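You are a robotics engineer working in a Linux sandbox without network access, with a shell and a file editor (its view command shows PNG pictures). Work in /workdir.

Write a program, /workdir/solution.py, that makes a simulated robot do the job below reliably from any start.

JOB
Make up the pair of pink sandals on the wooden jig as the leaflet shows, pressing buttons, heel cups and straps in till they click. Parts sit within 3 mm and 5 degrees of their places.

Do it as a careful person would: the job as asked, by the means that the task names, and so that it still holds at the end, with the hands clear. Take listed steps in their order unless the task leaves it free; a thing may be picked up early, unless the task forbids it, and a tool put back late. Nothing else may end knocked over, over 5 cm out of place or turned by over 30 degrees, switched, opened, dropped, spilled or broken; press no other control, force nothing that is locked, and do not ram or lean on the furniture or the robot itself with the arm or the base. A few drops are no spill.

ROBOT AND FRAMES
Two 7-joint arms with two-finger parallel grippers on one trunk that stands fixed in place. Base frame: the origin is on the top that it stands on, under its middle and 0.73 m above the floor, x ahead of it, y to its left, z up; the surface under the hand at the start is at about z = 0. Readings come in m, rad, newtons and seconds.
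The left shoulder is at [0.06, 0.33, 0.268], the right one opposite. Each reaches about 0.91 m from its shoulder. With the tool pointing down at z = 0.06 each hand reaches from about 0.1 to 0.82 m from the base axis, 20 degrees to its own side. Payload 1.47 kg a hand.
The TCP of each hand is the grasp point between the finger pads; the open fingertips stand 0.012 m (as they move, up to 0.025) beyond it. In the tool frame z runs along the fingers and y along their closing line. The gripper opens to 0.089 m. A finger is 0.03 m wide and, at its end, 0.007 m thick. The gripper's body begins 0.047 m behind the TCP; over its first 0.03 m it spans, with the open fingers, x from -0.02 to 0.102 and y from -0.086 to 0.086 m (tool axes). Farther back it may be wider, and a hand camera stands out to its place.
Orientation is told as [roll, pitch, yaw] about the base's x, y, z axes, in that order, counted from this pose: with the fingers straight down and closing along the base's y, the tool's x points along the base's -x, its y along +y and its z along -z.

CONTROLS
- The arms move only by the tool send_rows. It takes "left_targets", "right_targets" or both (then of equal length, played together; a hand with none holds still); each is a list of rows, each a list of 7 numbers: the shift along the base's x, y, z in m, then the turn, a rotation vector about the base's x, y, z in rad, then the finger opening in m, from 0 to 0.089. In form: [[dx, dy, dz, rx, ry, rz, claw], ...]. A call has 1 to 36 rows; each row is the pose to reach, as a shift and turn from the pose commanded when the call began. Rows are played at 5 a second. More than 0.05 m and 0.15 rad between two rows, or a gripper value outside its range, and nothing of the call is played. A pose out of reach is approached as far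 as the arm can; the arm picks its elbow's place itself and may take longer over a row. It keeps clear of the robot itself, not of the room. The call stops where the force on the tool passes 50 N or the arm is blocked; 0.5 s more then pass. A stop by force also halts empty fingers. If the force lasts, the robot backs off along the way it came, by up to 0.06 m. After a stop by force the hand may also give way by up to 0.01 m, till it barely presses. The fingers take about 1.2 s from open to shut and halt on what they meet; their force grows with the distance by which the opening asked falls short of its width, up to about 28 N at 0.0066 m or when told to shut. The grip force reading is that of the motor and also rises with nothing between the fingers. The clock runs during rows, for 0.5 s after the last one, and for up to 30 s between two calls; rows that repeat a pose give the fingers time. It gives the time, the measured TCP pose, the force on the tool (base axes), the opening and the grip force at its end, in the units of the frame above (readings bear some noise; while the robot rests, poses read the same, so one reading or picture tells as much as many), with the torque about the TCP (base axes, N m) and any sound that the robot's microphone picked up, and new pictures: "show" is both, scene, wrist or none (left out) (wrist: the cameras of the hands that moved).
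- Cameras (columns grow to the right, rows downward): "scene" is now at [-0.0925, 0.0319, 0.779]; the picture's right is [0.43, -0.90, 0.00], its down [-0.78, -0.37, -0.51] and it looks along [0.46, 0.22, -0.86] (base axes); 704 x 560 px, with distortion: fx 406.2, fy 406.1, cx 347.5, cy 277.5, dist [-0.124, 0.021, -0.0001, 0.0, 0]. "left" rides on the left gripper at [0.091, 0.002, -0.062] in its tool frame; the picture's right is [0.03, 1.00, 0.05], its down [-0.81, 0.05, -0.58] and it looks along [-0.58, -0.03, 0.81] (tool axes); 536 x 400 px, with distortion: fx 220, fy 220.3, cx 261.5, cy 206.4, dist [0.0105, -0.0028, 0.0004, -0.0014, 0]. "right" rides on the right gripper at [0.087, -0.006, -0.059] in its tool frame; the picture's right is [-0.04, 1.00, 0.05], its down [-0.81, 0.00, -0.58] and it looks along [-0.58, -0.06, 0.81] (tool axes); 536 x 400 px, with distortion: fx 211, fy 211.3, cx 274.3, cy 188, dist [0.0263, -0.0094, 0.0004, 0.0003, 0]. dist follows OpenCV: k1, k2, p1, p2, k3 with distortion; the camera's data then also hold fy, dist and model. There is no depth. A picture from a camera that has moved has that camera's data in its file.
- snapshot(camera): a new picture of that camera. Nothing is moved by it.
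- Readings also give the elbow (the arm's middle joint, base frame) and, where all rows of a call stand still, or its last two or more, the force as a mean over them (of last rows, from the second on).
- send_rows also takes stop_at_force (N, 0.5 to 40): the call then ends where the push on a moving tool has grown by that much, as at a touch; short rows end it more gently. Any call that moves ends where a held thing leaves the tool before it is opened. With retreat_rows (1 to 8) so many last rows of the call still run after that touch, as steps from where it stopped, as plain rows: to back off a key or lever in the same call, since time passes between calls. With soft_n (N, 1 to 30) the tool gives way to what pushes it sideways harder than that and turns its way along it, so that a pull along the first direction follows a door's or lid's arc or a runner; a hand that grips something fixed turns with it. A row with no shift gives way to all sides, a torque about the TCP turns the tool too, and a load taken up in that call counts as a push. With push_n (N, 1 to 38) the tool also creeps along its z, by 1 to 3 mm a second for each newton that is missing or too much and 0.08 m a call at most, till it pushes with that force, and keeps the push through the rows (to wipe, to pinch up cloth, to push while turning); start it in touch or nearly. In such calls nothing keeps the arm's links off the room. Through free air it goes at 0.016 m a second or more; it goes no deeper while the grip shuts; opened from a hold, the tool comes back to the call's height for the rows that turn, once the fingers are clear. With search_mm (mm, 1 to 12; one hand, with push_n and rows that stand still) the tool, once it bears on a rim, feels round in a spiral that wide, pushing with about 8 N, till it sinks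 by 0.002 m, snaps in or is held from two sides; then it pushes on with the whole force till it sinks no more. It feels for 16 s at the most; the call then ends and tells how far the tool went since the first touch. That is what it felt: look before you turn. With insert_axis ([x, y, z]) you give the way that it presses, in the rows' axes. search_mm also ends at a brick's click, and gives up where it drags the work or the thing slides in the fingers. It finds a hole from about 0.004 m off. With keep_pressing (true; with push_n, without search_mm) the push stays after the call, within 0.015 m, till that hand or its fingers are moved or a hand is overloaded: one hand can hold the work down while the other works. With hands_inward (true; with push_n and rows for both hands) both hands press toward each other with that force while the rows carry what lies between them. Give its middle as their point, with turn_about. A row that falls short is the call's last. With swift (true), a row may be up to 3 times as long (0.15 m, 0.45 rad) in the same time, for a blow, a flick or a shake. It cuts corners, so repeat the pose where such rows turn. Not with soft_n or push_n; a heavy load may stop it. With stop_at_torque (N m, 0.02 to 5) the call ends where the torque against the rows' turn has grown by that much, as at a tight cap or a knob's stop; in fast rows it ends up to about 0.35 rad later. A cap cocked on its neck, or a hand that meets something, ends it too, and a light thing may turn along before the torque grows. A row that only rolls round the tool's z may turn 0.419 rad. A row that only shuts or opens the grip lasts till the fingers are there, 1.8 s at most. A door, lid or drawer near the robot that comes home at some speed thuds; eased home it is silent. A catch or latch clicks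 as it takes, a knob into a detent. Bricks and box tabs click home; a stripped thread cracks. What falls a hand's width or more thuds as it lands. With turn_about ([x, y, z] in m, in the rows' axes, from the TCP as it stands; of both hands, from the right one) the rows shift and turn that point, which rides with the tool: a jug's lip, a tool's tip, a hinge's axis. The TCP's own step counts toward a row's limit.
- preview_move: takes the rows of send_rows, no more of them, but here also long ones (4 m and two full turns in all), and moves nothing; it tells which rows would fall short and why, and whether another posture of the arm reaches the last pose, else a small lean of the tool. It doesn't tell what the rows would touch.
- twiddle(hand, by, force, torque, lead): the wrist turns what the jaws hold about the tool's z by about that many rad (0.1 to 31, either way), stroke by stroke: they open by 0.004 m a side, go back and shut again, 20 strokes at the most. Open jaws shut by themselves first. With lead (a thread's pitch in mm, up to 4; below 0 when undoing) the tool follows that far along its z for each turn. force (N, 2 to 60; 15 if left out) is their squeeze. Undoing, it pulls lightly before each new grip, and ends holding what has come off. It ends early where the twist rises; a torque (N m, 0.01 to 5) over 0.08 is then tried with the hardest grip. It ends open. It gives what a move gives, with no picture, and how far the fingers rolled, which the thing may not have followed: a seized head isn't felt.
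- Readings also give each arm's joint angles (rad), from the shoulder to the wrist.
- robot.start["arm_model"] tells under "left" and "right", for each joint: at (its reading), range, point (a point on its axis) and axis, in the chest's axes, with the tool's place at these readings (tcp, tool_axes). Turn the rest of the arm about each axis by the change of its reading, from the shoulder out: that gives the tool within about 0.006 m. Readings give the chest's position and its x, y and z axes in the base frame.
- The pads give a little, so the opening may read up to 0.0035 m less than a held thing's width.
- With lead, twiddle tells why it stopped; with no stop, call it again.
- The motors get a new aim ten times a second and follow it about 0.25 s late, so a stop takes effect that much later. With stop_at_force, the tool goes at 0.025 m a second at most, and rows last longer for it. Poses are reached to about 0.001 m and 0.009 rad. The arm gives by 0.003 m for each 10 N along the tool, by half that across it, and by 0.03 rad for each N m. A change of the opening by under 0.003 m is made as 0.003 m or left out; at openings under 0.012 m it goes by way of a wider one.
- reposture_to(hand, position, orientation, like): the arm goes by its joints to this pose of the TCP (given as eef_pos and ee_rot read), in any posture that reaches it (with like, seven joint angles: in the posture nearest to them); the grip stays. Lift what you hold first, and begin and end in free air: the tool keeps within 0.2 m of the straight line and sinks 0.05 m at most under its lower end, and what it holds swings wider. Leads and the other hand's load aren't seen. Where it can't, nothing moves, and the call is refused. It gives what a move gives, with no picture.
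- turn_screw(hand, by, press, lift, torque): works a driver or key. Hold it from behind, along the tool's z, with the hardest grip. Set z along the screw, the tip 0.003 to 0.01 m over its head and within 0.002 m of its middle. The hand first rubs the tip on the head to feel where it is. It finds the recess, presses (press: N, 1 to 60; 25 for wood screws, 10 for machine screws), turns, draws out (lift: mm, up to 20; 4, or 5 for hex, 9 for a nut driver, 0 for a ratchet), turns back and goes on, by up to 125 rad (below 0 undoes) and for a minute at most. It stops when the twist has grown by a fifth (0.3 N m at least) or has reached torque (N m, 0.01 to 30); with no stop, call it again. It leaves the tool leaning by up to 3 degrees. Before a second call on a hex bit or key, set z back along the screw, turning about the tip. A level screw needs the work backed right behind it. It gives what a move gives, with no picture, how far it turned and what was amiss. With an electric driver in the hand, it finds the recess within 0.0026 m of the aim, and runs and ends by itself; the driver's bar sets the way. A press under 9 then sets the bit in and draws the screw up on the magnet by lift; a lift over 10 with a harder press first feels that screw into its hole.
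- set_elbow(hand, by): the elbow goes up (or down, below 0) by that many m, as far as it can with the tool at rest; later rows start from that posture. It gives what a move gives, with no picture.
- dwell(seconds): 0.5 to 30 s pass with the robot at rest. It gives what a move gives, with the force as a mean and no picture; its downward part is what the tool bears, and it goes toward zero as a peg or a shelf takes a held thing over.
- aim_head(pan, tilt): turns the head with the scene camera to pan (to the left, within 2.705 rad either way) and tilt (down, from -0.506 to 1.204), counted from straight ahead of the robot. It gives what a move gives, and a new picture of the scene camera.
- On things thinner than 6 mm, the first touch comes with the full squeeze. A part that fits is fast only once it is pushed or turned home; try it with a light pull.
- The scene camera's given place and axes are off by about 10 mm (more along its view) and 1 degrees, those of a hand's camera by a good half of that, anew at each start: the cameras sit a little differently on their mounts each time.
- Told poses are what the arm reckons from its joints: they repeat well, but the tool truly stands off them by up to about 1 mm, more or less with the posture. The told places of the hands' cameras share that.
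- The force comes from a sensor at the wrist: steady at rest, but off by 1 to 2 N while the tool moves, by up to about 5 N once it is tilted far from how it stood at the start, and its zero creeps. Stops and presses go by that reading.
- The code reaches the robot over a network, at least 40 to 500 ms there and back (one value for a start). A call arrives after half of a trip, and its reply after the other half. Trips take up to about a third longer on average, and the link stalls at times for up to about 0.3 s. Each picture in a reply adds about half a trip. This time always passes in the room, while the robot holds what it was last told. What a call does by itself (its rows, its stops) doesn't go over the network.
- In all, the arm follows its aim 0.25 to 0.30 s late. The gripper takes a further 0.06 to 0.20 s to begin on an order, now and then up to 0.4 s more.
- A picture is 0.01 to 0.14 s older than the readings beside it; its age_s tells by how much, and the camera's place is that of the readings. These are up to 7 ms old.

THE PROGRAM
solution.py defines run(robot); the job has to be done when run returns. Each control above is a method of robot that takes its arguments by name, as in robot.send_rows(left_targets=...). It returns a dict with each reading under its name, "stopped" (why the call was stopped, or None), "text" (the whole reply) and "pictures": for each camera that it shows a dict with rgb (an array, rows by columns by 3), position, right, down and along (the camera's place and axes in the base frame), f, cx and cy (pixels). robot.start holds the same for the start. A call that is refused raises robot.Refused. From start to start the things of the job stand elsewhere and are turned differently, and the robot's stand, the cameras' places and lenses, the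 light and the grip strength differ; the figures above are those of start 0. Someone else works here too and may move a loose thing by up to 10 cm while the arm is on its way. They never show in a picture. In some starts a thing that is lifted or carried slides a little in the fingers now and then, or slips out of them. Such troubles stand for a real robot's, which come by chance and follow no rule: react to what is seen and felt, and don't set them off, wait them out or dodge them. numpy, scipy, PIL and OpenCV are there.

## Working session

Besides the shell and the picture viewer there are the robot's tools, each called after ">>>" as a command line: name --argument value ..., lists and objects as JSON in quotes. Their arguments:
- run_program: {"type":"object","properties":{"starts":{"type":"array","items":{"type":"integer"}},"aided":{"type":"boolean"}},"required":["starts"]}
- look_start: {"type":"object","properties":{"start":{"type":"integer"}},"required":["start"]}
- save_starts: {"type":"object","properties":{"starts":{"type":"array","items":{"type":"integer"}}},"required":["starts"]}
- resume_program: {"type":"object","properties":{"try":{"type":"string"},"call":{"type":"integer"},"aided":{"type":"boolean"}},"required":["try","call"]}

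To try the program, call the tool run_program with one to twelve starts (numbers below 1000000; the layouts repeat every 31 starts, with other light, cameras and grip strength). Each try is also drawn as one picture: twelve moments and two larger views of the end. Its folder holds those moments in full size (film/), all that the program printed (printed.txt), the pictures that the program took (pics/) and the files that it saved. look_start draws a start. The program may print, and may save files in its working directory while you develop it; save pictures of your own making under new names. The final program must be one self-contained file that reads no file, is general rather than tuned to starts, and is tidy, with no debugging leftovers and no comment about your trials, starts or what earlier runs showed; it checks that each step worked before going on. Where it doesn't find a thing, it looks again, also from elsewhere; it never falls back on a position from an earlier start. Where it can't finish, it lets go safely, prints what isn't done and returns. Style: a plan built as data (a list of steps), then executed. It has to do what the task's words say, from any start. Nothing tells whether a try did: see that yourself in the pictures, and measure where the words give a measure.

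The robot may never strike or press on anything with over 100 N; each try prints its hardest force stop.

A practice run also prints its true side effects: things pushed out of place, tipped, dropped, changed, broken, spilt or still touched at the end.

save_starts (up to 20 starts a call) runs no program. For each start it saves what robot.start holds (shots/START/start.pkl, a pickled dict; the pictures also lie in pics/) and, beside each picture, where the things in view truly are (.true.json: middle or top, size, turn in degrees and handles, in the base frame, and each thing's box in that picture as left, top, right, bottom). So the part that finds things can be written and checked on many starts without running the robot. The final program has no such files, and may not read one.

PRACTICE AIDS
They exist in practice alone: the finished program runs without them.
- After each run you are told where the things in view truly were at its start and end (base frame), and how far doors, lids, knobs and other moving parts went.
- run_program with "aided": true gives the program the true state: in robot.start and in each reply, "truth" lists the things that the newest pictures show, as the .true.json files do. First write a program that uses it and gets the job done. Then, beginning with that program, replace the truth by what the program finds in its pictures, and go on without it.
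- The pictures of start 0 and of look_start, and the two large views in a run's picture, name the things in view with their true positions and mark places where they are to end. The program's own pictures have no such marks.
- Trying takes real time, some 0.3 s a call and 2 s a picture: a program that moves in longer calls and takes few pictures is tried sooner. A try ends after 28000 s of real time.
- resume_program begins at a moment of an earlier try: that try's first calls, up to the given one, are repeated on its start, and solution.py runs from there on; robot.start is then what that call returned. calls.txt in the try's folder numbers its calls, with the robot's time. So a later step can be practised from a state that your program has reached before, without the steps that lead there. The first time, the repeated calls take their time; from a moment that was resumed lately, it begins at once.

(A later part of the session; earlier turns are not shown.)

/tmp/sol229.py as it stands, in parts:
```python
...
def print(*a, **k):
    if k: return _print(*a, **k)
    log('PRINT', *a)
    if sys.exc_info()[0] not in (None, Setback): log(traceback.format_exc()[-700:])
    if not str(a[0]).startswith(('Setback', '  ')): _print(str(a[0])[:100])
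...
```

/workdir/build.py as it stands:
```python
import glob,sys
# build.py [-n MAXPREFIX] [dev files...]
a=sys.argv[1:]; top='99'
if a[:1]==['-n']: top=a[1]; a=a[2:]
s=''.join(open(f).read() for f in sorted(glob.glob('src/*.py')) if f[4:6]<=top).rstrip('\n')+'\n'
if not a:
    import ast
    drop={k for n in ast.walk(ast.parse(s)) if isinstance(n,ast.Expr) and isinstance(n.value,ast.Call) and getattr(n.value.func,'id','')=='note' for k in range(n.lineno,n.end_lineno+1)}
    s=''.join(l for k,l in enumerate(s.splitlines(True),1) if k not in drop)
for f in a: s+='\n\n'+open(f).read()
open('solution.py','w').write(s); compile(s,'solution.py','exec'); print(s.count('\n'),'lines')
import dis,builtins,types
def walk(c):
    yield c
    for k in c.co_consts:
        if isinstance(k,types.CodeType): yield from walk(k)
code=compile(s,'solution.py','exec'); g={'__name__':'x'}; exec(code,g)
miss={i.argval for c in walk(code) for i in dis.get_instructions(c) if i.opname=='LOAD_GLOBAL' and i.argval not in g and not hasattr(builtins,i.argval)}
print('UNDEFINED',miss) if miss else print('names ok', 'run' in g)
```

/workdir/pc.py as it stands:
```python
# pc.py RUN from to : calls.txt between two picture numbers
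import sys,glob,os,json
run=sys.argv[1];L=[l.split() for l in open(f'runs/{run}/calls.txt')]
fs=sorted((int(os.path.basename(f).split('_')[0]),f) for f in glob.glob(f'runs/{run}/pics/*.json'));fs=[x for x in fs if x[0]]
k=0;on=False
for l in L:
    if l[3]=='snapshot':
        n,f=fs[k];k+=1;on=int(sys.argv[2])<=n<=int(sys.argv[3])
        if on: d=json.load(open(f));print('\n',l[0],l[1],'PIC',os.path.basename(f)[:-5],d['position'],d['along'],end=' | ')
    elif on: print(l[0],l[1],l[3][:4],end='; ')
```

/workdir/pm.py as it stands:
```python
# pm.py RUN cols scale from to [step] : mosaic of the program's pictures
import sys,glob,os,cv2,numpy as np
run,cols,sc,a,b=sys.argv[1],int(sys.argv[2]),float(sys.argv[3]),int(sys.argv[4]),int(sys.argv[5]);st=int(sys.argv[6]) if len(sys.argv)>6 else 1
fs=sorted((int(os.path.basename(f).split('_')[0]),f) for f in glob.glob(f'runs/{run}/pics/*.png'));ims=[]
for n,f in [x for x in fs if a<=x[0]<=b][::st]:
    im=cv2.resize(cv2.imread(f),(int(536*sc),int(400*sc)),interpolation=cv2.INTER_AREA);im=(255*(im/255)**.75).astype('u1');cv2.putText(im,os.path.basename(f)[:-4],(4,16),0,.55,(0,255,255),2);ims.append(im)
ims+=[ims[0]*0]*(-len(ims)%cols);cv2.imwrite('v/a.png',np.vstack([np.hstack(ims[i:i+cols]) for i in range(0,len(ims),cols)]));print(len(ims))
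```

View /workdir/v/a.png

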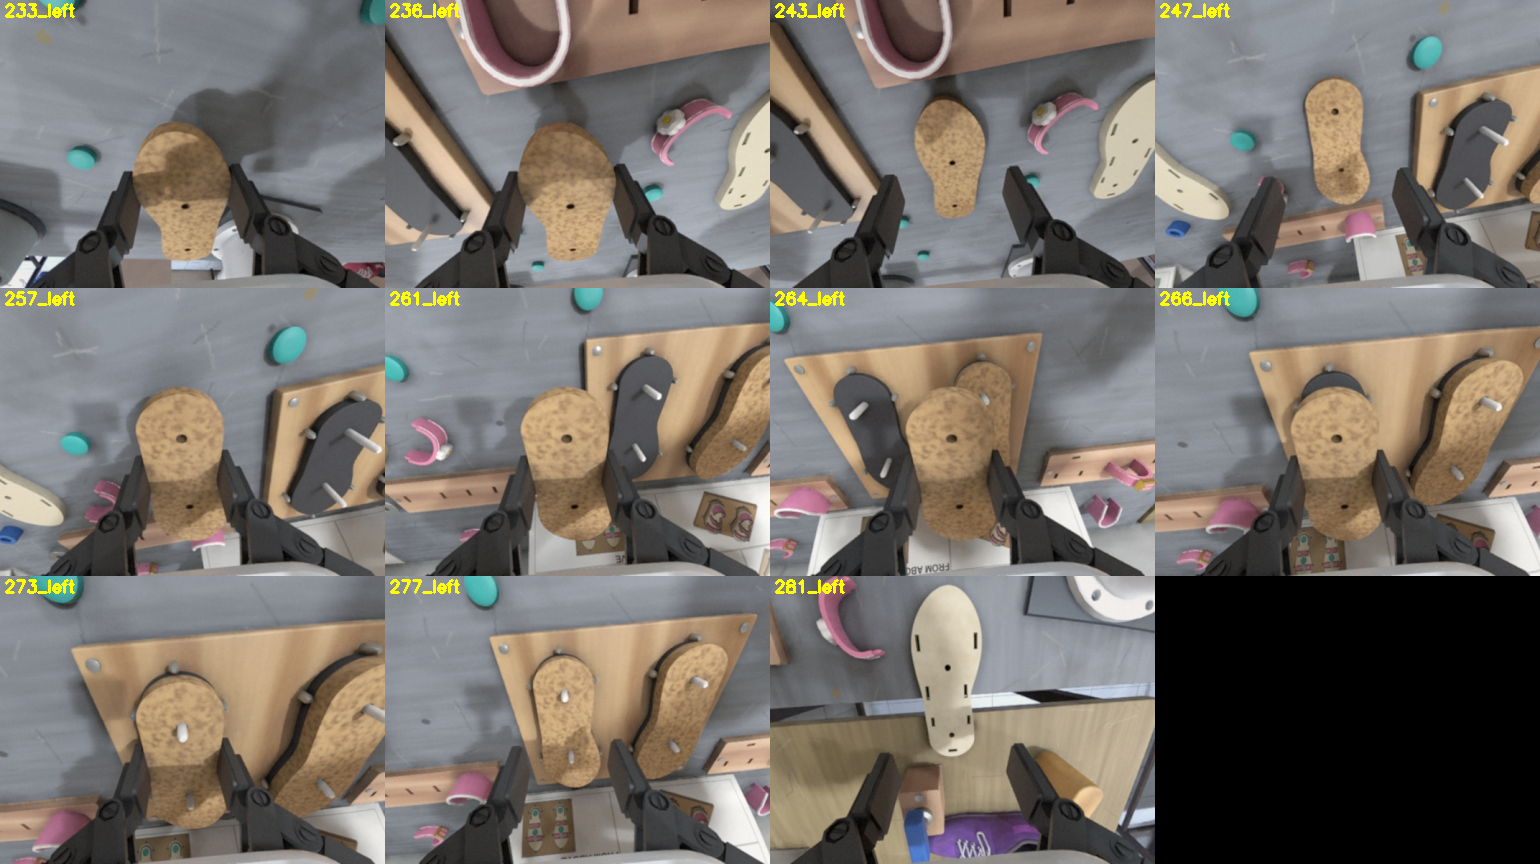

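```bash
cd /workdir && python pc.py 078_start231 310 440 | cut -c1-230; python pm.py 078_start231 5 0.6 310 440
```

```text
 282 400.9 PIC 315_left [0.3409, -0.1875, 0.1139] [-0.5692, -0.0668, -0.8195] | 283 401.4 prev; 284 406.7 send; 
 285 406.9 PIC 318_left [0.24, 0.1597, 0.1728] [0.5455, 0.1583, -0.8231] | 286 407.2 prev; 287 409.1 send; 
 288 409.3 PIC 321_left [0.2617, 0.0016, 0.1723] [0.5469, 0.1544, -0.8228] | 289 412.0 send; 
 290 412.1 PIC 323_left [0.2496, 0.0812, 0.1302] [0.5535, 0.1545, -0.8185] | 291 413.2 send; 292 416.0 send; 
 293 416.1 PIC 326_left [0.25, 0.081, 0.1122] [0.5537, 0.1542, -0.8183] | 294 417.2 send; 295 418.5 send; 296 420.4 send; 
 297 420.6 PIC 330_left [0.2499, 0.0817, 0.1628] [0.5547, 0.147, -0.8189] | 298 420.9 prev; 299 422.0 send; 300 423.3 send; 
 301 423.4 PIC 335_left [0.2349, 0.0907, 0.1835] [0.577, 0.0465, -0.8154] | 302 423.7 prev; 303 426.0 send; 304 426.9 send; 
 305 427.1 PIC 339_left [0.3055, -0.0124, 0.1831] [0.2428, 0.5245, -0.8161] | 306 427.4 prev; 307 429.7 send; 308 430.6 send; 
 309 430.7 PIC 343_left [0.4302, -0.0028, 0.1835] [-0.3292, 0.4749, -0.8161] | 310 433.2 send; 311 433.4 prev; 312 436.8 send; 
 313 436.9 PIC 347_left [0.2556, 0.0629, 0.173] [0.5307, 0.3262, -0.7823] | 314 438.3 send; 315 438.5 prev; 316 440.0 send; 317 441.7 send; 318 443.7 send; 319 444.6 send; 320 445.9 send; 321 447.0 send; 
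 322 447.2 PIC 357_left [0.2554, 0.0637, 0.1483] [0.53, 0.3273, -0.7822] | 323 447.6 prev; 324 449.2 send; 
 325 449.4 PIC 360_left [0.2409, 0.1614, 0.1735] [0.5376, 0.1453, -0.8306] | 326 449.8 prev; 327 451.7 send; 
 328 451.8 PIC 363_left [0.2618, 0.002, 0.1739] [0.5378, 0.1458, -0.8304] | 329 454.5 send; 
 330 454.7 PIC 365_left [0.251, 0.0818, 0.1313] [0.5448, 0.1459, -0.8257] | 331 455.8 send; 332 456.9 send; 
 333 457.0 PIC 368_left [0.2525, 0.0822, 0.1311] [0.528, 0.1438, -0.837] | 334 458.3 send; 
 335 458.4 PIC 370_left [0.2527, 0.0826, 0.133] [0.5228, 0.1309, -0.8424] | 336 459.5 send; 337 460.7 send; 
 338 460.8 PIC 373_left [0.2519, 0.0823, 0.1317] [0.5101, 0.1409, -0.8485] | 339 462.1 send; 
 340 462.3 PIC 375_left [0.2558, 0.0813, 0.1342] [0.4935, 0.1538, -0.856] | 341 463.5 send; 342 464.4 send; 343 465.3 send; 344 466.2 send; 345 467.3 send; 
 346 467.4 PIC 382_left [0.2577, 0.0811, 0.1327] [0.485, 0.1608, -0.8596] | 347 468.7 send; 
 348 468.9 PIC 384_left [0.2581, 0.0796, 0.1357] [0.4671, 0.159, -0.8698] | 349 469.9 send; 350 471.1 send; 
 351 471.3 PIC 387_left [0.2587, 0.0798, 0.1341] [0.4598, 0.1578, -0.8739] | 352 472.6 send; 
 353 472.7 PIC 389_left [0.2594, 0.0823, 0.1365] [0.4471, 0.1445, -0.8827] | 354 473.8 send; 355 474.9 send; 
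 356 475.1 PIC 392_left [0.2595, 0.0828, 0.135] [0.4455, 0.1487, -0.8829] | 357 476.3 send; 
 358 476.5 PIC 394_left [0.2622, 0.0798, 0.1368] [0.4243, 0.1651, -0.8904] | 359 477.7 send; 360 478.6 send; 361 479.5 send; 362 480.4 send; 363 481.6 send; 
 364 481.8 PIC 400_left [0.2608, 0.0789, 0.1353] [0.4155, 0.1724, -0.8931] | 365 483.0 send; 
 366 483.2 PIC 402_left [0.2641, 0.0801, 0.1387] [0.4008, 0.1625, -0.9017] | 367 484.4 send; 368 485.6 send; 
 369 485.7 PIC 405_left [0.2664, 0.0806, 0.1372] [0.4009, 0.1623, -0.9016] | 370 487.4 send; 371 487.6 prev; 372 488.7 send; 
 373 488.8 PIC 409_left [0.2691, 0.0615, 0.1557] [0.3807, 0.3334, -0.8625] | 374 490.1 send; 375 491.8 send; 376 492.6 send; 377 493.9 send; 378 496.1 send; 
 379 496.2 PIC 416_left [0.271, 0.0557, 0.1832] [0.3782, 0.3357, -0.8627] | 380 496.5 prev; 381 497.8 send; 382 499.3 send; 
 383 499.5 PIC 420_left [0.2355, 0.0906, 0.1828] [0.5815, 0.0455, -0.8123] | 384 499.8 prev; 385 502.1 send; 386 503.0 send; 
 387 503.1 PIC 424_left [0.3061, -0.0124, 0.1831] [0.2502, 0.525, -0.8135] | 388 503.4 prev; 389 505.7 send; 390 506.6 send; 
 391 506.8 PIC 428_left [0.4306, -0.0031, 0.183] [-0.3284, 0.4778, -0.8148] | 392 508.1 prev; 393 512.4 send; 394 512.7 prev; 395 520.4 send; 396 521.7 send; 
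 397 521.9 PIC 435_right [0.2572, 0.0553, 0.1757] [0.4858, 0.2173, -0.8466] | 398 523.3 send; 399 523.4 prev; 400 524.9 send; 401 526.8 send; 402 528.6 send; 403 529.8 send; 404 530.9 send; 405 532.0 send; 
35
```

View /workdir/v/a.png

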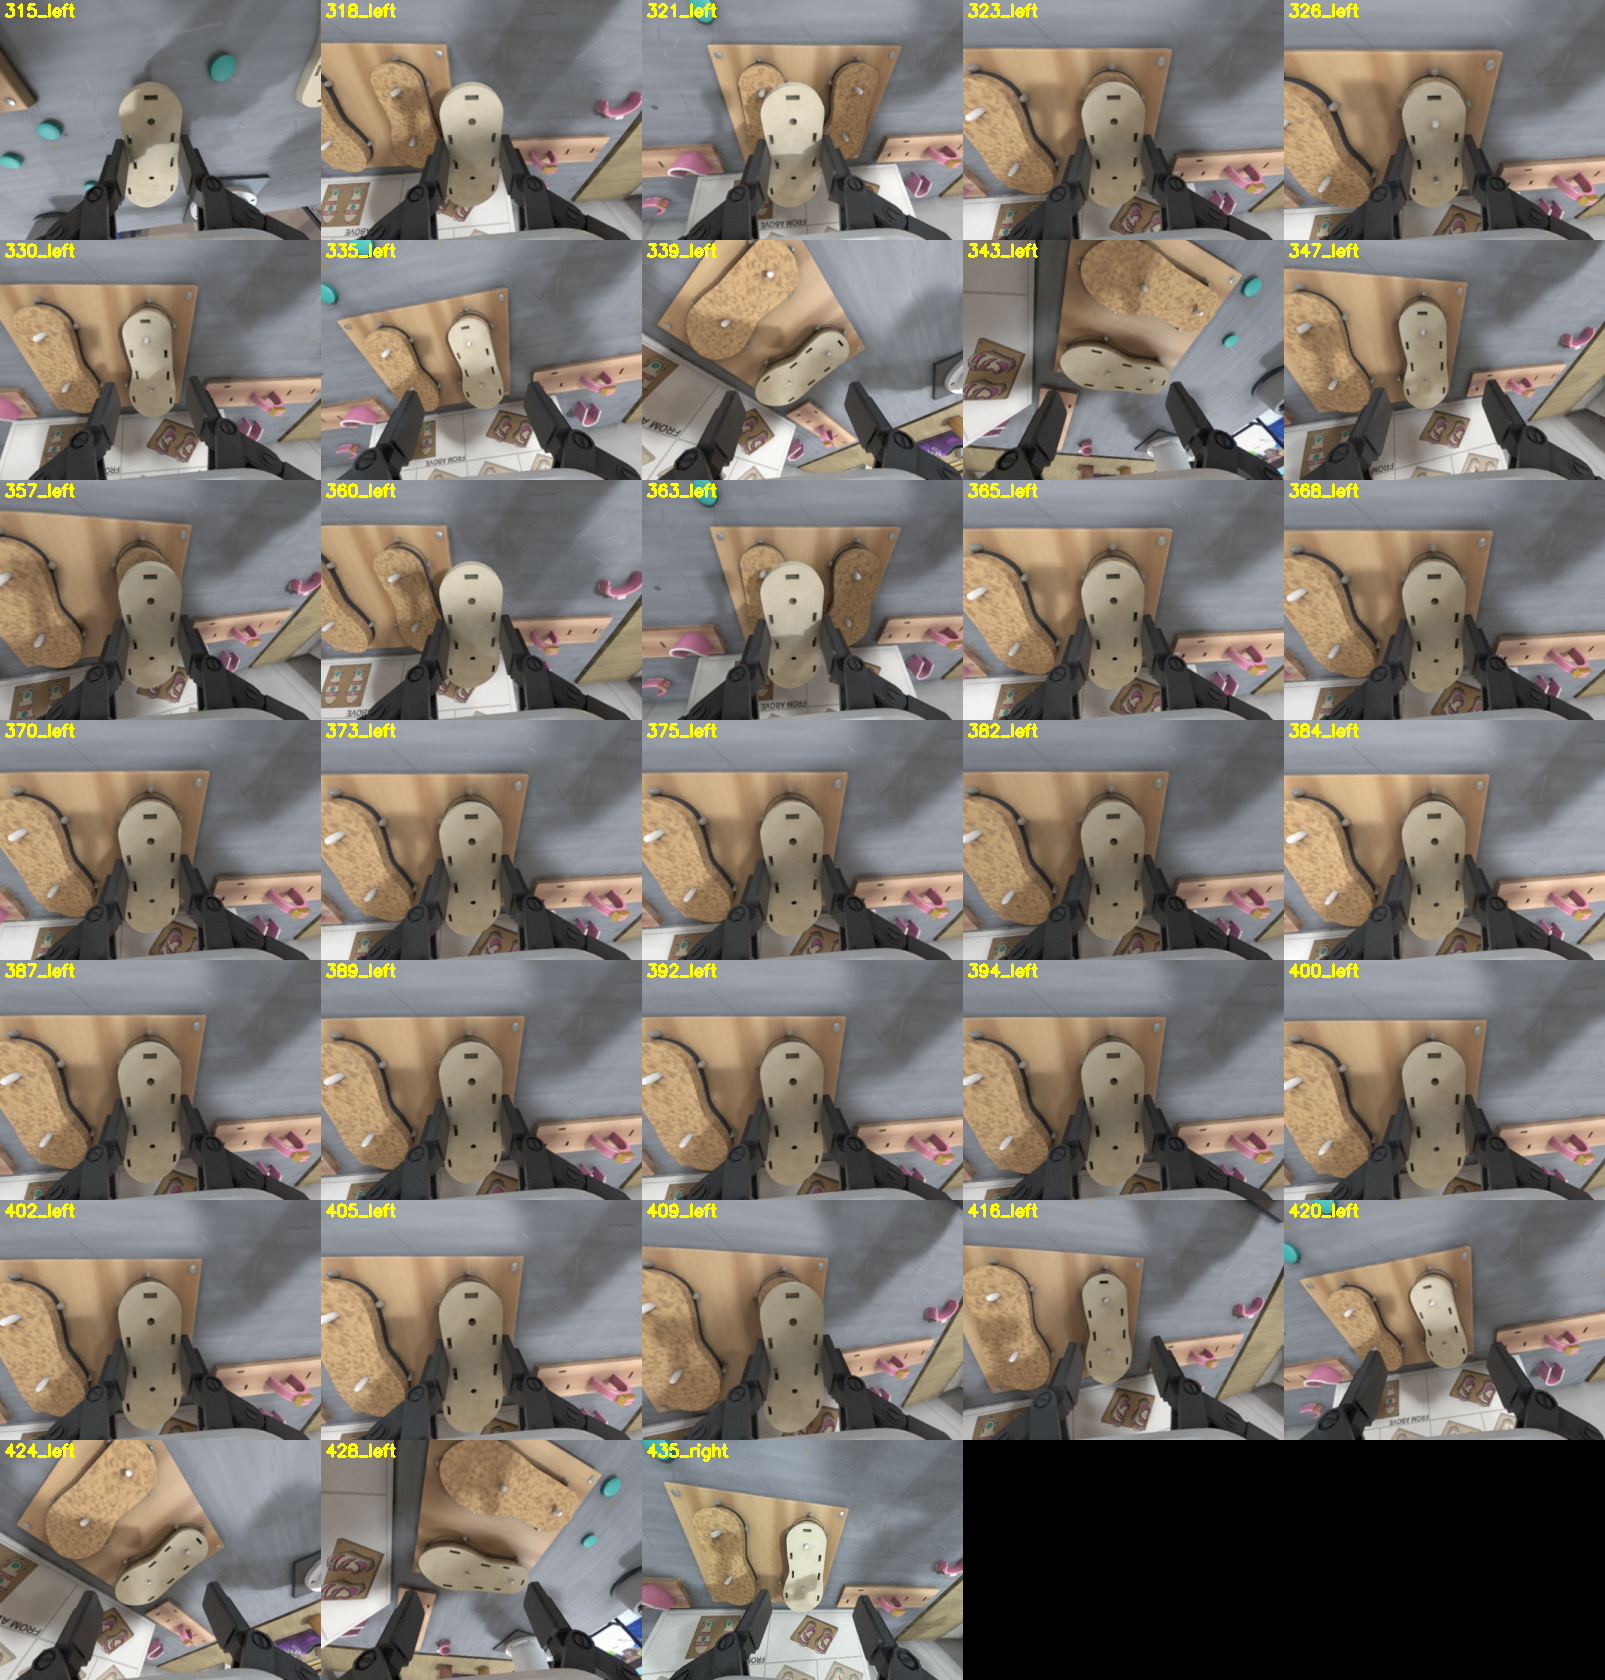

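```bash
cd /workdir && python - <<'E'
import cv2,numpy as np
ims=[]
for n,(x,y) in (('323_left',(250,240)),('326_left',(250,240)),('330_left',(245,200)),('335_left',(255,200)),('339_left',(270,210)),('343_left',(260,200)),('347_left',(235,190)),('357_left',(250,230))):
    im=cv2.imread(f'runs/078_start231/pics/{n}.png')[y-125:y+125,x-100:x+100]
    im=cv2.resize(im,None,fx=2,fy=2,interpolation=cv2.INTER_CUBIC);cv2.putText(im,n,(4,16),0,.55,(0,255,255),2);ims.append((255*(im/255)**.8).astype('u1'))
cv2.imwrite('v/a.png',np.vstack([np.hstack(ims[:4]),np.hstack(ims[4:])]))
E
cat src/50_bench.py; cat src/30_fit.py
```

```text
# ---------------------------------------------------------------- the bench

KIT = Counter({("button", 0): 4, **{(kind, 0): 2 for kind in UPPERS},
               **{key: 1 for key in itertools.product(SOLES, SIDES)}})
WORK_AREA = (-0.1, -0.65), (0.98, 1.078)
WALL_GAP, CLUTTER_HEIGHT = 0.045, 0.06
MARGINS = SNUG, NEAR, WIDE = 0, 0.0075, 0.02


class Bench:
    """The jig, the racks, the parts that have been found, and a chart of everything else.

    For each cell, the chart has the height of what stands there (heights) or may stand there (doubts),
    whether a part can be put down there (usable), and how likely a dropped one would be lost (hazards).
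    """

    def __init__(self, jig, parts):
        self.jig, self.parts, self.racks = jig, parts, []
        self.scale, self.table = jig.scale, jig.pose[2, 3]
        self.grid = Grid((-0.7, -1.1), (0.5, 1.1), 0.0025, self.jig.pose)
        self.places = self.grid.places(np.stack(np.indices(self.grid.size), -1))
        self.heights = np.zeros(self.grid.size, np.float32)
        self.doubts = self.usable = self.hazards = self.heights

    @property
    def missing(self):
        return KIT - Counter((part.kind, part.side) for part in self.parts)

    def lacks(self, kinds):
        return any(kind in kinds for kind, _ in self.missing)

    def admit(self, found, least):
        """Adds those of the found parts that are missing, the surest first."""
        for part in sorted(found, key=lambda part: -part.score):
            twice = any(other.kind == part.kind and norm(other.middle - part.middle) < 0.012 for other in self.parts)
            if part.score > least and (part.kind, part.side) in self.missing and not twice:
                self.parts.append(part)

    def take_stock(self, views, low, high):
        """Adds those missing parts that the views show between two corners."""
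        found = []
        for level in LEVELS:
            if self.lacks(SOLES):
                found += find_soles(views, low, high, self.jig, self.parts, *level)
                self.admit(found, SURE)
        for material, kinds in COLOURED.items():
            search = find_small_parts(views, material, low, high, self.jig, self.parts)
            while self.lacks(kinds) and (part := next(search, None)):
                found.append(part)
                if part.skin[:, 2].min() < self.table + 0.016:  # one that seems to float may be a trick of the views
                    self.admit([part], SURE)
        self.admit(found, LIKELY)

    def clutter(self, views, known):
        """The cells that don't look like the bare top, although none of the known things is in the way."""
        votes, weights = 0, 1e-6
        for view in views:
            colours, weight = view.flatten(np.dstack([view.rgb, cover(view, known)]), self.grid, 0.006)
            red, green, blue = np.log(colours[..., :3] + 10).transpose(2, 0, 1)
            weight = cv2.erode(weight ** 3 * (colours[..., 3] == 0), None)
            smooth = cv2.morphologyEx(green, cv2.MORPH_GRADIENT, np.ones((3, 3))) < 0.15
            votes, weights = votes + weight * smooth * (np.hypot(red - green, blue - green) < 0.22), weights + weight
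        strange = ndimage.binary_closing((votes / weights < 0.3) & (weights > 0.01), iterations=2)
        return ndimage.binary_opening(strange, iterations=4)

    def chart(self, views, arms):
        """Charts the racks, other loose things, and the leaflets that lean in a row against the wall."""
        self.racks, leaflet = find_racks(views, self.jig), find_leaflet(views, self.jig)
        clutter = self.clutter(views, self.parts + self.racks + [self.jig, leaflet])
        for part in self.parts + self.racks:
            clutter &= ~self.grid.hull(part.skin)
        depth, width, top = np.multiply(LEAFLET_SIZE, MM * leaflet.scale)
        x, y, _ = apply(inv(leaflet.pose), self.places).transpose(2, 0, 1)
        own = (x / depth).clip(0, 1) * top * (abs(y) < width / 2 + self.grid.step)
        x, y, _ = apply(inv(self.jig.pose), self.places).transpose(2, 0, 1)
        x -= (inv(self.jig.pose) @ leaflet.pose)[0, 3]
        middles = np.array([part.middle for part in self.parts + [self.jig]])
        spread = abs(apply(inv(self.jig.pose), middles)[:, 1]).max() + 0.1
        others = (x / depth).clip(0, 1) * top * (abs(y) > spread)
        self.heights = np.maximum.reduce([own, others, (x > depth + WALL_GAP) | (abs(y) > abs(y).max() - 0.01)])
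        self.doubts = CLUTTER_HEIGHT * clutter * (own == 0)
        self.hazards = ndimage.gaussian_filter(1.0 * ((x > 0) | clutter | (abs(y) > spread)), 0.075 / self.grid.step)
        self.usable = self.grid.hull(np.vstack([middles] + [arm.shoulder for arm in arms])) & (abs(y) < spread - 0.1)

    def on(self, seat):
        return next((part for part in self.parts if part.seat == seat), None)

    def on_jig(self, part):
        return (abs(apply(inv(self.jig.pose), part.middle)[:2]) < np.multiply(JIG_SIZE, MM * self.scale / 2)).all()

    def confirm(self, views, part, least, slack=1):
        """Whether the views show the part about where it is thought to be; if so, its pose is put right."""
        screens = [other.triangles for other in self.parts if other is not part
                   and norm(other.middle - part.middle) < other.shape.radius + part.shape.radius + 0.05]
        lean = 0.001 if part.kind in (*SOLES, "jig") else 0.01
        slack = (.003, .003, .0004 * slack, lean * slack, lean * slack, .04 * (part.kind != "button"), 0)
        fits = [Fit(views, part.shape, part.pose, part.scale, slack, spans, screens) for spans in (SPANS, SPANS[2:])]
        fit = max(fits, key=lambda fit: fit.score)
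        note("confirm", part.kind, fit.score, fit.count, gap(fit.pose, part.pose) * 1000, part=part, pose=fit.pose)
        if fit.score < least or fit.count < 12:
            return False
        if part.kind == "button":
            seen = Part(part.kind, 0, fit)
            if button_by_hole(views, seen, screens) is not seen:
                return False
        part.pose = fit.pose
        return True


class Relief:
    """How high the bench is everywhere, with all parts on it but one, and that grown by some margins."""

    def __init__(self, bench, without=None):
        self.bench, heights = bench, np.zeros(bench.grid.size, np.float32)
        triangles = np.vstack([part.triangles for part in [bench.jig, *bench.racks, *bench.parts]
                               if part is not without])
        triangles = triangles[np.argsort(triangles[..., 2].max(1))]
        for corners, top in zip(bench.grid.cells(triangles)[..., ::-1].copy(), triangles[..., 2].max(1)):
            cv2.fillConvexPoly(heights, corners, top - bench.table)
        heights = np.maximum(heights, bench.heights).astype(np.float32)
        self.levels = {}
        for margin, doubt in zip(MARGINS, (0, 0.4, 1)):
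            disc = cv2.getStructuringElement(cv2.MORPH_ELLIPSE, (2 * round(margin / bench.grid.step) + 1,) * 2)
            self.levels[margin] = cv2.dilate(np.maximum(heights, doubt * bench.doubts, dtype=np.float32), disc)

    def sunk(self, points, margin):
        """For each set of points, how deep the deepest lies in the relief."""
        cells = self.bench.grid.cells(points)
        return (self.levels[margin][cells[..., 0], cells[..., 1]] - points[..., 2]).max(-1) + self.bench.table

    def free_spots(self, radius, arms, count):
        """Places spread over the bare top, each with at least this much room around it."""
        taken = (self.levels[NEAR] > MM) | (arms[0].intrusion(self.bench.places[:, :, None]) > -0.04)
        room = ndimage.distance_transform_edt(~taken) * self.bench.grid.step * self.bench.usable
        merit = np.where(room > radius, room.clip(0, radius + 0.04), -np.inf)
        merit -= 0.1 * norm(self.bench.places - self.bench.jig.middle, axis=2)
        spots = []
        while len(spots) < count and np.isfinite(merit.max()):
            spots.append(self.bench.places.reshape(-1, 3)[merit.argmax()])
            merit[norm(self.bench.places - spots[-1], axis=2) < 0.08] = -np.inf
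        return spots


# ---------------------------------------------------------------- fitting shapes to pictures

SPANS = 7, 4, 2.5, 1.5  # how many pixels around an edge are searched, round by round


def first_hits(rays, triangles):
    """For rays from the origin: at what multiple each first meets a triangle, and which one."""
    a, b, c = triangles.transpose(1, 0, 2)
    walls = np.cross(a, b), np.cross(b, c), np.cross(c, a)
    volume = (walls[0] * c).sum(1)
    facing = np.flatnonzero(volume < 0)
    if not len(facing):
        return np.full(len(rays), np.inf), np.zeros(len(rays), int)
    u, v, w = (rays @ wall[facing].T for wall in walls)
    reach = np.where((u <= 0) & (v <= 0) & (w <= 0), volume[facing] / np.minimum(u + v + w, -1e-20), np.inf)
    return reach.min(1), facing[reach.argmin(1)]


class Contour:
    """Points along those edges of a shape that a view shows, about three pixels apart."""

    def __init__(self, view, shape, pose, scale, screens):
        self.view = view
        seen = apply(pose, shape.points * scale) - view.eye
        triangles = seen[shape.faces]
        front = np.linalg.det(triangles) < 0
        a, b, left, right, stuff = shape.edges.T
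        mark = left < 0
        rim = front[left] != front[right]
        seam = (shape.stuff[left] != shape.stuff[right]) & ~rim
        flip = np.where(rim, front[right], shape.stuff[right] > shape.stuff[left])
        stuff = np.where(flip, shape.stuff[right], stuff)
        drawn = np.where(mark, (seen[a] @ pose[:3, 2] < 0) == right, rim | ((shape.creases | seam) & front[left]))
        depth = seen @ view.pose[:3, 2]
        drawn &= (np.minimum(depth[a], depth[b]) > 0.02) & (stuff != MATERIALS.index("unseen"))
        a, b = np.where(flip, b, a)[drawn], np.where(flip, a, b)[drawn]
        pixels = view.project(seen + view.eye)
        along = pixels[b] - pixels[a]
        ends = np.r_[0, np.cumsum(np.minimum(norm(along, axis=1), 400))]
        stations = np.arange(1, ends[-1], max(3, ends[-1] / 450))
        edge = np.searchsorted(ends, stations) - 1
        share = ((stations - ends[edge]) / (ends[edge + 1] - ends[edge]))[:, None]
        points = shape.points[a[edge]] * (1 - share) + shape.points[b[edge]] * share
        outward = unit(along[edge]) @ [[0, 1], [-1, 0]]
        stuff, mark, rim = stuff[drawn][edge], (mark | seam)[drawn][edge], rim[drawn][edge]
        rays = apply(pose, points * scale) - view.eye
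        pixels = view.project(rays + view.eye)
        keep = view.shows(pixels)
        keep[keep] = first_hits(rays[keep], triangles)[0] > 0.994
        beyond = view.rays(pixels + 1.5 * outward) * (rays @ view.pose[:3, 2])[:, None]
        for screen in screens:
            for probe in (beyond, 2 * rays - beyond):
                keep[keep] = first_hits(probe[keep], screen - view.eye)[0] > 0.97
        reach, face = first_hits(beyond[keep], triangles)
        self.points, self.outward, self.stuff = points[keep], outward[keep], stuff[keep]
        self.signed = mark[keep] | (rim[keep] & (np.isinf(reach) | (shape.stuff[face] != self.stuff)))
        self.pixels = pixels[keep]

    def search(self, span):
        """Looks across the contour for the picture's edges: sets their offsets and their clarity."""
        steps = np.arange(-span - 2, span + 2.1, 0.5)
        spots = self.pixels[:, None] + steps[:, None] * self.outward[:, None]
        aside = (self.outward @ [[0, 1], [-1, 0]])[:, None]
        colours = sum(cv2.remap(self.view.rgb, (spots + k * aside).astype(np.float32), None, cv2.INTER_LINEAR,
                                borderMode=cv2.BORDER_REPLICATE) for k in (-1, 0, 1)) / 3
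        mix = np.where(self.signed[:, None], MIXES[self.stuff], (.4, .3, .2))
        level = (colours * mix[:, None]).sum(2)
        fall = level[:, 1:-5] + level[:, 2:-4] - level[:, 4:-2] - level[:, 5:-1]
        ridge = 2 * level[:, 3:-3] - 2 * np.maximum(level[:, :-6], level[:, 6:])
        line = (self.stuff == MATERIALS.index("line"))[:, None]
        rise = -fall * np.where(self.signed, 0.4 * (self.stuff == MATERIALS.index("black")), 1)[:, None]
        strength = np.where(line, ridge, np.maximum(fall, rise))  # a shadow may be darker than what is black
        crest = np.where(line, 2 * level[:, 3:-3] - level[:, :-6] - level[:, 6:], strength)
        light = colours.mean((1, 2))[:, None] + 25
        clarity = np.tanh(np.maximum(strength[:, 1:-1] - 3, 0) / (0.2 * light))
        before, peak, after = crest[:, :-2], crest[:, 1:-1], crest[:, 2:]
        clarity *= (peak >= before) & (peak > after)
        steps = steps[4:-4]
        best = np.arange(len(level)), (clarity / (1 + (steps / span) ** 2)).argmax(1)
        bend = np.minimum(before[best] - 2 * peak[best] + after[best], -1e-6)
        self.offsets = steps[best[1]] + np.clip(0.25 * (before[best] - after[best]) / bend, -.25, .25)
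        self.clarity = clarity[best]

    def misses(self, pose, scale):
        pixels = self.view.project(apply(pose, self.points * scale))
        return ((pixels - self.pixels) * self.outward).sum(1) - self.offsets


def contours(views, shape, pose, scale, span, screens=()):
    found = [Contour(view, shape, pose, scale, screens) for view in views]
    found = [contour for contour in found if len(contour.points) > 5]
    for contour in found:
        contour.search(span)
    return found


class Fit:
    """The pose in which a shape's edges best meet those in the views.

    slack: how far the guess may be off, as shifts and turns along the given axes, then in scale.
    score: the share of the shape's visible edges that the pictures bear out.
    """

    def __init__(self, views, shape, guess, scale, slack, spans=SPANS, screens=(), axes=np.eye(3)):
        def posed(state):
            step = state * slack
            return nudged(guess, np.r_[axes @ step[:3], axes @ step[3:6]]), scale * (1 + step[6])

        def misses(state):
            return np.concatenate([contour.misses(*posed(state)) for contour in found])

        slack, state = np.array(slack, float), np.zeros(7)
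        self.pose, self.scale, self.score, self.count = guess, scale, 0.0, 0
        for span in spans:
            found = contours(views, shape, *posed(state), span, screens)
            if not found:
                return
            clarity = np.concatenate([contour.clarity for contour in found])
            trust = np.concatenate([np.where(contour.signed, 1, 0.4) for contour in found])
            miss = misses(state)
            slope = np.stack([(misses(state + 0.01 * e) - miss) / 0.01 for e in np.eye(7)], 1)
            step = np.zeros(7)
            for spread in span * np.array([1, .6, .4, .3, .25, .25]):
                weight = clarity * trust / (1 + ((miss + slope @ step) / spread) ** 2)
                step = -np.linalg.solve(slope.T * weight @ slope + np.eye(7), slope.T @ (weight * miss) + state)
            state = state + step
        met = np.minimum(clarity * 3, 1) * np.exp(-(misses(state) / 0.8) ** 2)
        self.pose, self.scale = posed(state)
        self.score, self.count = (met * trust).sum() / trust.sum(), len(met)
```

View /workdir/v/a.png

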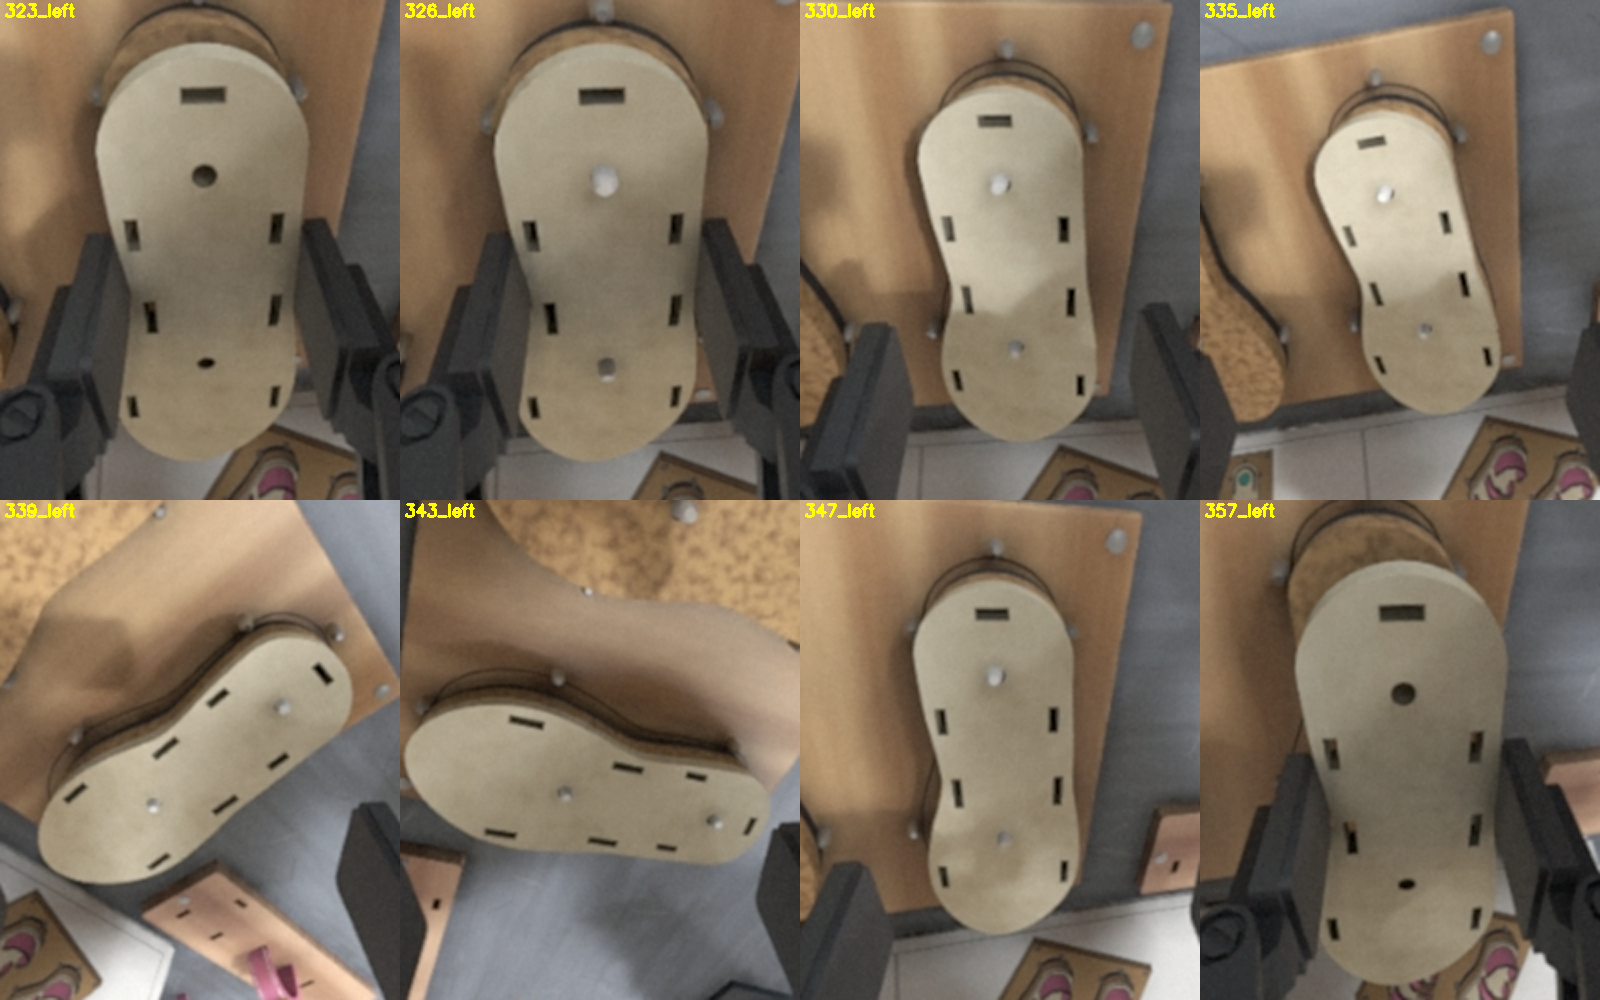

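```bash
cd /workdir; cat dev/peek.py; cat > solution.py <<'E'
def run(robot):
    def show(r):
        print(r['t'],r['left_eef_pos'],r['left_ee_rot'],r['left_ft_force'],r['left_width'],r['left_gripper_force'],r['stopped'],r.get('heard'))
    def look():
        r=robot.snapshot(camera='left')
        for t in r.get('truth') or []:
            if str(t.get('name',t)).startswith('left'): print('  ',{k:v for k,v in t.items() if k not in('box','handles')})
    show(robot.start);look()
    for k in range(6):
        show(robot.send_rows(left_targets=[[0,0,.005,0,0,0,robot.start['left_width']]]))
        if k in(1,5): look()
E
```

```text
def run(robot):
    s = robot.start
    h = "right"
    print(h, s[h + "_eef_pos"], s[h + "_ee_rot"], s[h + "_ft_force"], s[h + "_width"], s[h + "_joint angles"], s[h + "_elbow"])
    print(s["stopped"], s["text"][:300])
    robot.aim_head(pan=0.0, tilt=0.7)
```

>>> resume_program --try "078_start231" --call 295 --aided true

```text
start 231: the program ran to its end; ended at 425 s after 9 calls; force stops 0; side effects: none; picture: runs/079_start231/film.png
truly, at the start (base frame, m): left black outsole middle [0.196, 0.169, 0.011], turned 12.0 degrees; left cork midsole middle [0.279, 0.322, 0.0], turned -1.0 degrees; left cream footbed middle [0.208, 0.464, -0.002], turned -83.0 degrees; right black outsole middle [0.343, -0.171, 0.011], turned 8.0 degrees; right cork midsole middle [0.14, -0.192, 0.0], turned 23.0 degrees; right cream footbed middle [0.358, -0.357, -0.002], turned 14.0 degrees; teal cushion button middle [0.316, -0.256, -0.002], turned 81.0 degrees; teal cushion button middle [0.207, -0.015, -0.002], turned -95.0 degrees; pink heel cup middle [0.53, 0.365, 0.013], turned 164.0 degrees; pink buckle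 strap middle [0.413, 0.329, 0.022], turned 8.0 degrees; pink flower strap middle [0.3, 0.42, 0.003], turned -158.0 degrees; teal cushion button middle [0.14, -0.096, -0.002], turned 76.0 degrees; teal cushion button middle [0.252, -0.081, -0.002], turned 117.0 degrees; pink heel cup middle [0.473, -0.14, 0.017], turned 8.0 degrees; pink buckle strap middle [0.64, -0.263, 0.002], turned 25.0 degrees; pink flower strap middle [0.403, -0.255, 0.003], turned -123.0 degrees
truly, at the end (base frame, m): left black outsole middle [0.359, 0.102, 0.029], turned 13.0 degrees; left cork midsole middle [0.359, 0.103, 0.026], turned 12.0 degrees; left cream footbed middle [0.359, 0.101, 0.037], turned 13.0 degrees; right black outsole middle [0.374, -0.011, 0.024], turned 8.0 degrees; right cork midsole middle [0.374, -0.011, 0.021], turned 8.0 degrees; right cream footbed middle [0.358, -0.357, -0.002], turned 14.0 degrees; teal cushion button middle [0.316, -0.256, -0.002], turned 81.0 degrees; teal cushion button middle [0.207, -0.015, -0.002], turned -95.0 degrees; pink heel cup middle [0.53, 0.365, 0.013], turned 164.0 degrees; pink buckle strap middle [0.413, 0.329, 0.022], turned 8.0 degrees; pink flower strap middle [0.3, 0.42, 0.003], turned -158.0 degrees; teal cushion button middle [0.14, -0.096, -0.002], turned 76.0 degrees; teal cushion button middle [0.252, -0.081, -0.002], turned 117.0 degrees; pink heel cup middle [0.473, -0.14, 0.017], turned 8.0 degrees; pink buckle strap middle [0.64, -0.263, 0.002], turned 25.0 degrees; pink flower strap middle [0.403, -0.255, 0.003], turned -123.0 degrees
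418.5 [0.3354, 0.0977, 0.0543] [0.002, -0.002, 0.176] [-0.4, -0.2, 0.6] 0.0615 0.1 None None
   {'name': 'left black outsole', 'centre': [0.358, 0.099, 0.024], 'size': [0.165, 0.067, 0.034], 'yaw': 8.0, 'tilt': 0, 'foot_top_z': [0.007, 0.041]}
   {'name': 'left cork midsole', 'centre': [0.358, 0.099, 0.021], 'size': [0.165, 0.067, 0.012], 'yaw': 8.0, 'tilt': 0, 'foot_top_z': [0.015, 0.027]}
   {'name': 'left cream footbed', 'centre': [0.358, 0.099, 0.032], 'size': [0.165, 0.067, 0.009], 'yaw': 8.0, 'tilt': 0, 'foot_top_z': [0.027, 0.036]}
419.6 [0.3352, 0.098, 0.0598] [0.002, -0.002, 0.176] [-0.4, -0.2, 0.5] 0.0615 0.1 None None
420.6 [0.3351, 0.0979, 0.065] [0.002, -0.002, 0.176] [-0.5, -0.2, 0.4] 0.0615 0.1 None None
   {'name': 'left black outsole', 'centre': [0.359, 0.102, 0.029], 'size': [0.165, 0.067, 0.034], 'yaw': 13.0, 'tilt': 10, 'foot_top_z': [0.005, 0.052]}
   {'name': 'left cork midsole', 'centre': [0.359, 0.103, 0.026], 'size': [0.165, 0.067, 0.012], 'yaw': 12.0, 'tilt': 10, 'foot_top_z': [0.013, 0.039]}
   {'name': 'left cream footbed', 'centre': [0.359, 0.101, 0.037], 'size': [0.165, 0.067, 0.009], 'yaw': 13.0, 'tilt': 10, 'foot_top_z': [0.025, 0.048]}
421.7 [0.3348, 0.098, 0.07] [0.002, -0.002, 0.176] [-0.5, -0.2, 0.3] 0.0615 0.1 None None
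422.6 [0.3358, 0.0972, 0.0751] [0.002, -0.002, 0.176] [-0.5, -0.4, 0.3] 0.0615 0.0 None None
423.5 [0.3354, 0.0979, 0.0793] [0.002, -0.002, 0.176] [-0.5, -0.3, 0.5] 0.0615 0.1 None None
424.4 [0.3353, 0.0978, 0.0847] [0.002, -0.002, 0.176] [-0.5, -0.2, 0.3] 0.0615 0.1 None None
   {'name': 'left black outsole', 'centre': [0.359, 0.102, 0.029], 'size': [0.165, 0.067, 0.034], 'yaw': 13.0, 'tilt': 10, 'foot_top_z': [0.005, 0.052]}
   {'name': 'left cork midsole', 'centre': [0.359, 0.103, 0.026], 'size': [0.165, 0.067, 0.012], 'yaw': 12.0, 'tilt': 10, 'foot_top_z': [0.013, 0.039]}
   {'name': 'left cream footbed', 'centre': [0.359, 0.101, 0.037], 'size': [0.165, 0.067, 0.009], 'yaw': 13.0, 'tilt': 10, 'foot_top_z': [0.025, 0.048]}
```

```bash
cd /workdir && cat > solution.py <<'E'
def run(robot):
    def show(r):
        print(r['t'],r['left_eef_pos'],r['left_ft_force'],r['left_width'],r['left_gripper_force'],r['stopped'],r.get('heard'))
    def look():
        r=robot.snapshot(camera='left')
        print('  ',[(t['centre'],t['yaw'],t['tilt'],t['size'][1]) for t in r.get('truth') or [] if t['name'].startswith('left')][::2])
    look()
    for k in range(2):
        show(robot.dwell(seconds=1.5));look()
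    for k in range(8):
        show(robot.send_rows(left_targets=[[0,0,.0015,0,0,0,robot.start['left_width']]]));look()
E
```

```text
(no output)
```

>>> resume_program --try "078_start231" --call 295 --aided true

```text
start 231: the program ran to its end; ended at 433 s after 21 calls; force stops 0; side effects: the hand isn't clear of sa midsole l; picture: runs/080_start231/film.png
truly, at the start (base frame, m): left black outsole middle [0.196, 0.169, 0.011], turned 12.0 degrees; left cork midsole middle [0.279, 0.322, 0.0], turned -1.0 degrees; left cream footbed middle [0.208, 0.464, -0.002], turned -83.0 degrees; right black outsole middle [0.343, -0.171, 0.011], turned 8.0 degrees; right cork midsole middle [0.14, -0.192, 0.0], turned 23.0 degrees; right cream footbed middle [0.358, -0.357, -0.002], turned 14.0 degrees; teal cushion button middle [0.316, -0.256, -0.002], turned 81.0 degrees; teal cushion button middle [0.207, -0.015, -0.002], turned -95.0 degrees; pink heel cup middle [0.53, 0.365, 0.013], turned 164.0 degrees; pink buckle strap middle [0.413, 0.329, 0.022], turned 8.0 degrees; pink flower strap middle [0.3, 0.42, 0.003], turned -158.0 degrees; teal cushion button middle [0.14, -0.096, -0.002], turned 76.0 degrees; teal cushion button middle [0.252, -0.081, -0.002], turned 117.0 degrees; pink heel cup middle [0.473, -0.14, 0.017], turned 8.0 degrees; pink buckle strap middle [0.64, -0.263, 0.002], turned 25.0 degrees; pink flower strap middle [0.403, -0.255, 0.003], turned -123.0 degrees
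truly, at the end (base frame, m): left black outsole middle [0.359, 0.102, 0.029], turned 13.0 degrees; left cork midsole middle [0.359, 0.103, 0.026], turned 12.0 degrees; left cream footbed middle [0.359, 0.101, 0.037], turned 13.0 degrees; right black outsole middle [0.374, -0.011, 0.024], turned 8.0 degrees; right cork midsole middle [0.374, -0.011, 0.021], turned 8.0 degrees; right cream footbed middle [0.358, -0.357, -0.002], turned 14.0 degrees; teal cushion button middle [0.316, -0.256, -0.002], turned 81.0 degrees; teal cushion button middle [0.207, -0.015, -0.002], turned -95.0 degrees; pink heel cup middle [0.53, 0.365, 0.013], turned 164.0 degrees; pink buckle strap middle [0.413, 0.329, 0.022], turned 8.0 degrees; pink flower strap middle [0.3, 0.42, 0.003], turned -158.0 degrees; teal cushion button middle [0.14, -0.096, -0.002], turned 76.0 degrees; teal cushion button middle [0.252, -0.081, -0.002], turned 117.0 degrees; pink heel cup middle [0.473, -0.14, 0.017], turned 8.0 degrees; pink buckle strap middle [0.64, -0.263, 0.002], turned 25.0 degrees; pink flower strap middle [0.403, -0.255, 0.003], turned -123.0 degrees
   [([0.358, 0.099, 0.024], 8.0, 0, 0.067), ([0.358, 0.099, 0.032], 8.0, 0, 0.067)]
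420.9 [0.3354, 0.0977, 0.0543] [-0.4, -0.1, 0.6] 0.0615 0.1 None None
   [([0.359, 0.102, 0.029], 13.0, 10, 0.067), ([0.359, 0.101, 0.037], 13.0, 10, 0.067)]
423.3 [0.3354, 0.0977, 0.0543] [-0.4, -0.3, 0.5] 0.0615 0.1 None None
   [([0.359, 0.102, 0.029], 13.0, 10, 0.067), ([0.359, 0.101, 0.037], 13.0, 10, 0.067)]
424.4 [0.3353, 0.0977, 0.0563] [-0.4, -0.3, 0.4] 0.0615 0.1 None None
   [([0.359, 0.102, 0.029], 13.0, 10, 0.067), ([0.359, 0.101, 0.037], 13.0, 10, 0.067)]
425.6 [0.3353, 0.0976, 0.0573] [-0.5, -0.3, 0.4] 0.0615 0.0 None None
   [([0.359, 0.102, 0.029], 13.0, 10, 0.067), ([0.359, 0.101, 0.037], 13.0, 10, 0.067)]
426.7 [0.3354, 0.0974, 0.0591] [-0.4, -0.3, 0.5] 0.0615 0.0 None None
   [([0.359, 0.102, 0.029], 13.0, 10, 0.067), ([0.359, 0.101, 0.037], 13.0, 10, 0.067)]
427.8 [0.3355, 0.0977, 0.0611] [-0.3, -0.3, 0.6] 0.0615 0.1 None None
   [([0.359, 0.102, 0.029], 13.0, 10, 0.067), ([0.359, 0.101, 0.037], 13.0, 10, 0.067)]
428.9 [0.3354, 0.0975, 0.0623] [-0.5, -0.3, 0.4] 0.0615 0.1 None None
   [([0.359, 0.102, 0.029], 13.0, 10, 0.067), ([0.359, 0.101, 0.037], 13.0, 10, 0.067)]
430.1 [0.3354, 0.0976, 0.064] [-0.4, -0.3, 0.5] 0.0615 0.1 None None
   [([0.359, 0.102, 0.029], 13.0, 10, 0.067), ([0.359, 0.101, 0.037], 13.0, 10, 0.067)]
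431.2 [0.3354, 0.0977, 0.0653] [-0.4, -0.4, 0.4] 0.0615 0.0 None None
   [([0.359, 0.102, 0.029], 13.0, 10, 0.067), ([0.359, 0.101, 0.037], 13.0, 10, 0.067)]
432.3 [0.3355, 0.0978, 0.0671] [-0.3, -0.3, 0.5] 0.0615 0.1 None None
   [([0.359, 0.102, 0.029], 13.0, 10, 0.067), ([0.359, 0.101, 0.037], 13.0, 10, 0.067)]
```

```bash
cd /workdir && python - <<'E'
import cv2,numpy as np,glob
ims=[]
fs=['runs/078_start231/pics/326_left.png']+sorted(glob.glob('runs/079_start231/pics/*left.png'))[-3:-1]+sorted(glob.glob('runs/080_start231/pics/*left.png'))[-9::2]
for f in fs:
    x,y=250,235
    im=cv2.imread(f)[y-125:y+125,x-100:x+100]
    im=cv2.resize(im,None,fx=2,fy=2,interpolation=cv2.INTER_CUBIC);cv2.putText(im,f[5:8]+f[-13:-9],(4,16),0,.55,(0,255,255),2);ims.append((255*(im/255)**.8).astype('u1'))
cv2.imwrite('v/a.png',np.vstack([np.hstack(ims[:4]),np.hstack(ims[4:8])]))
E
```

```text
(no output)
```

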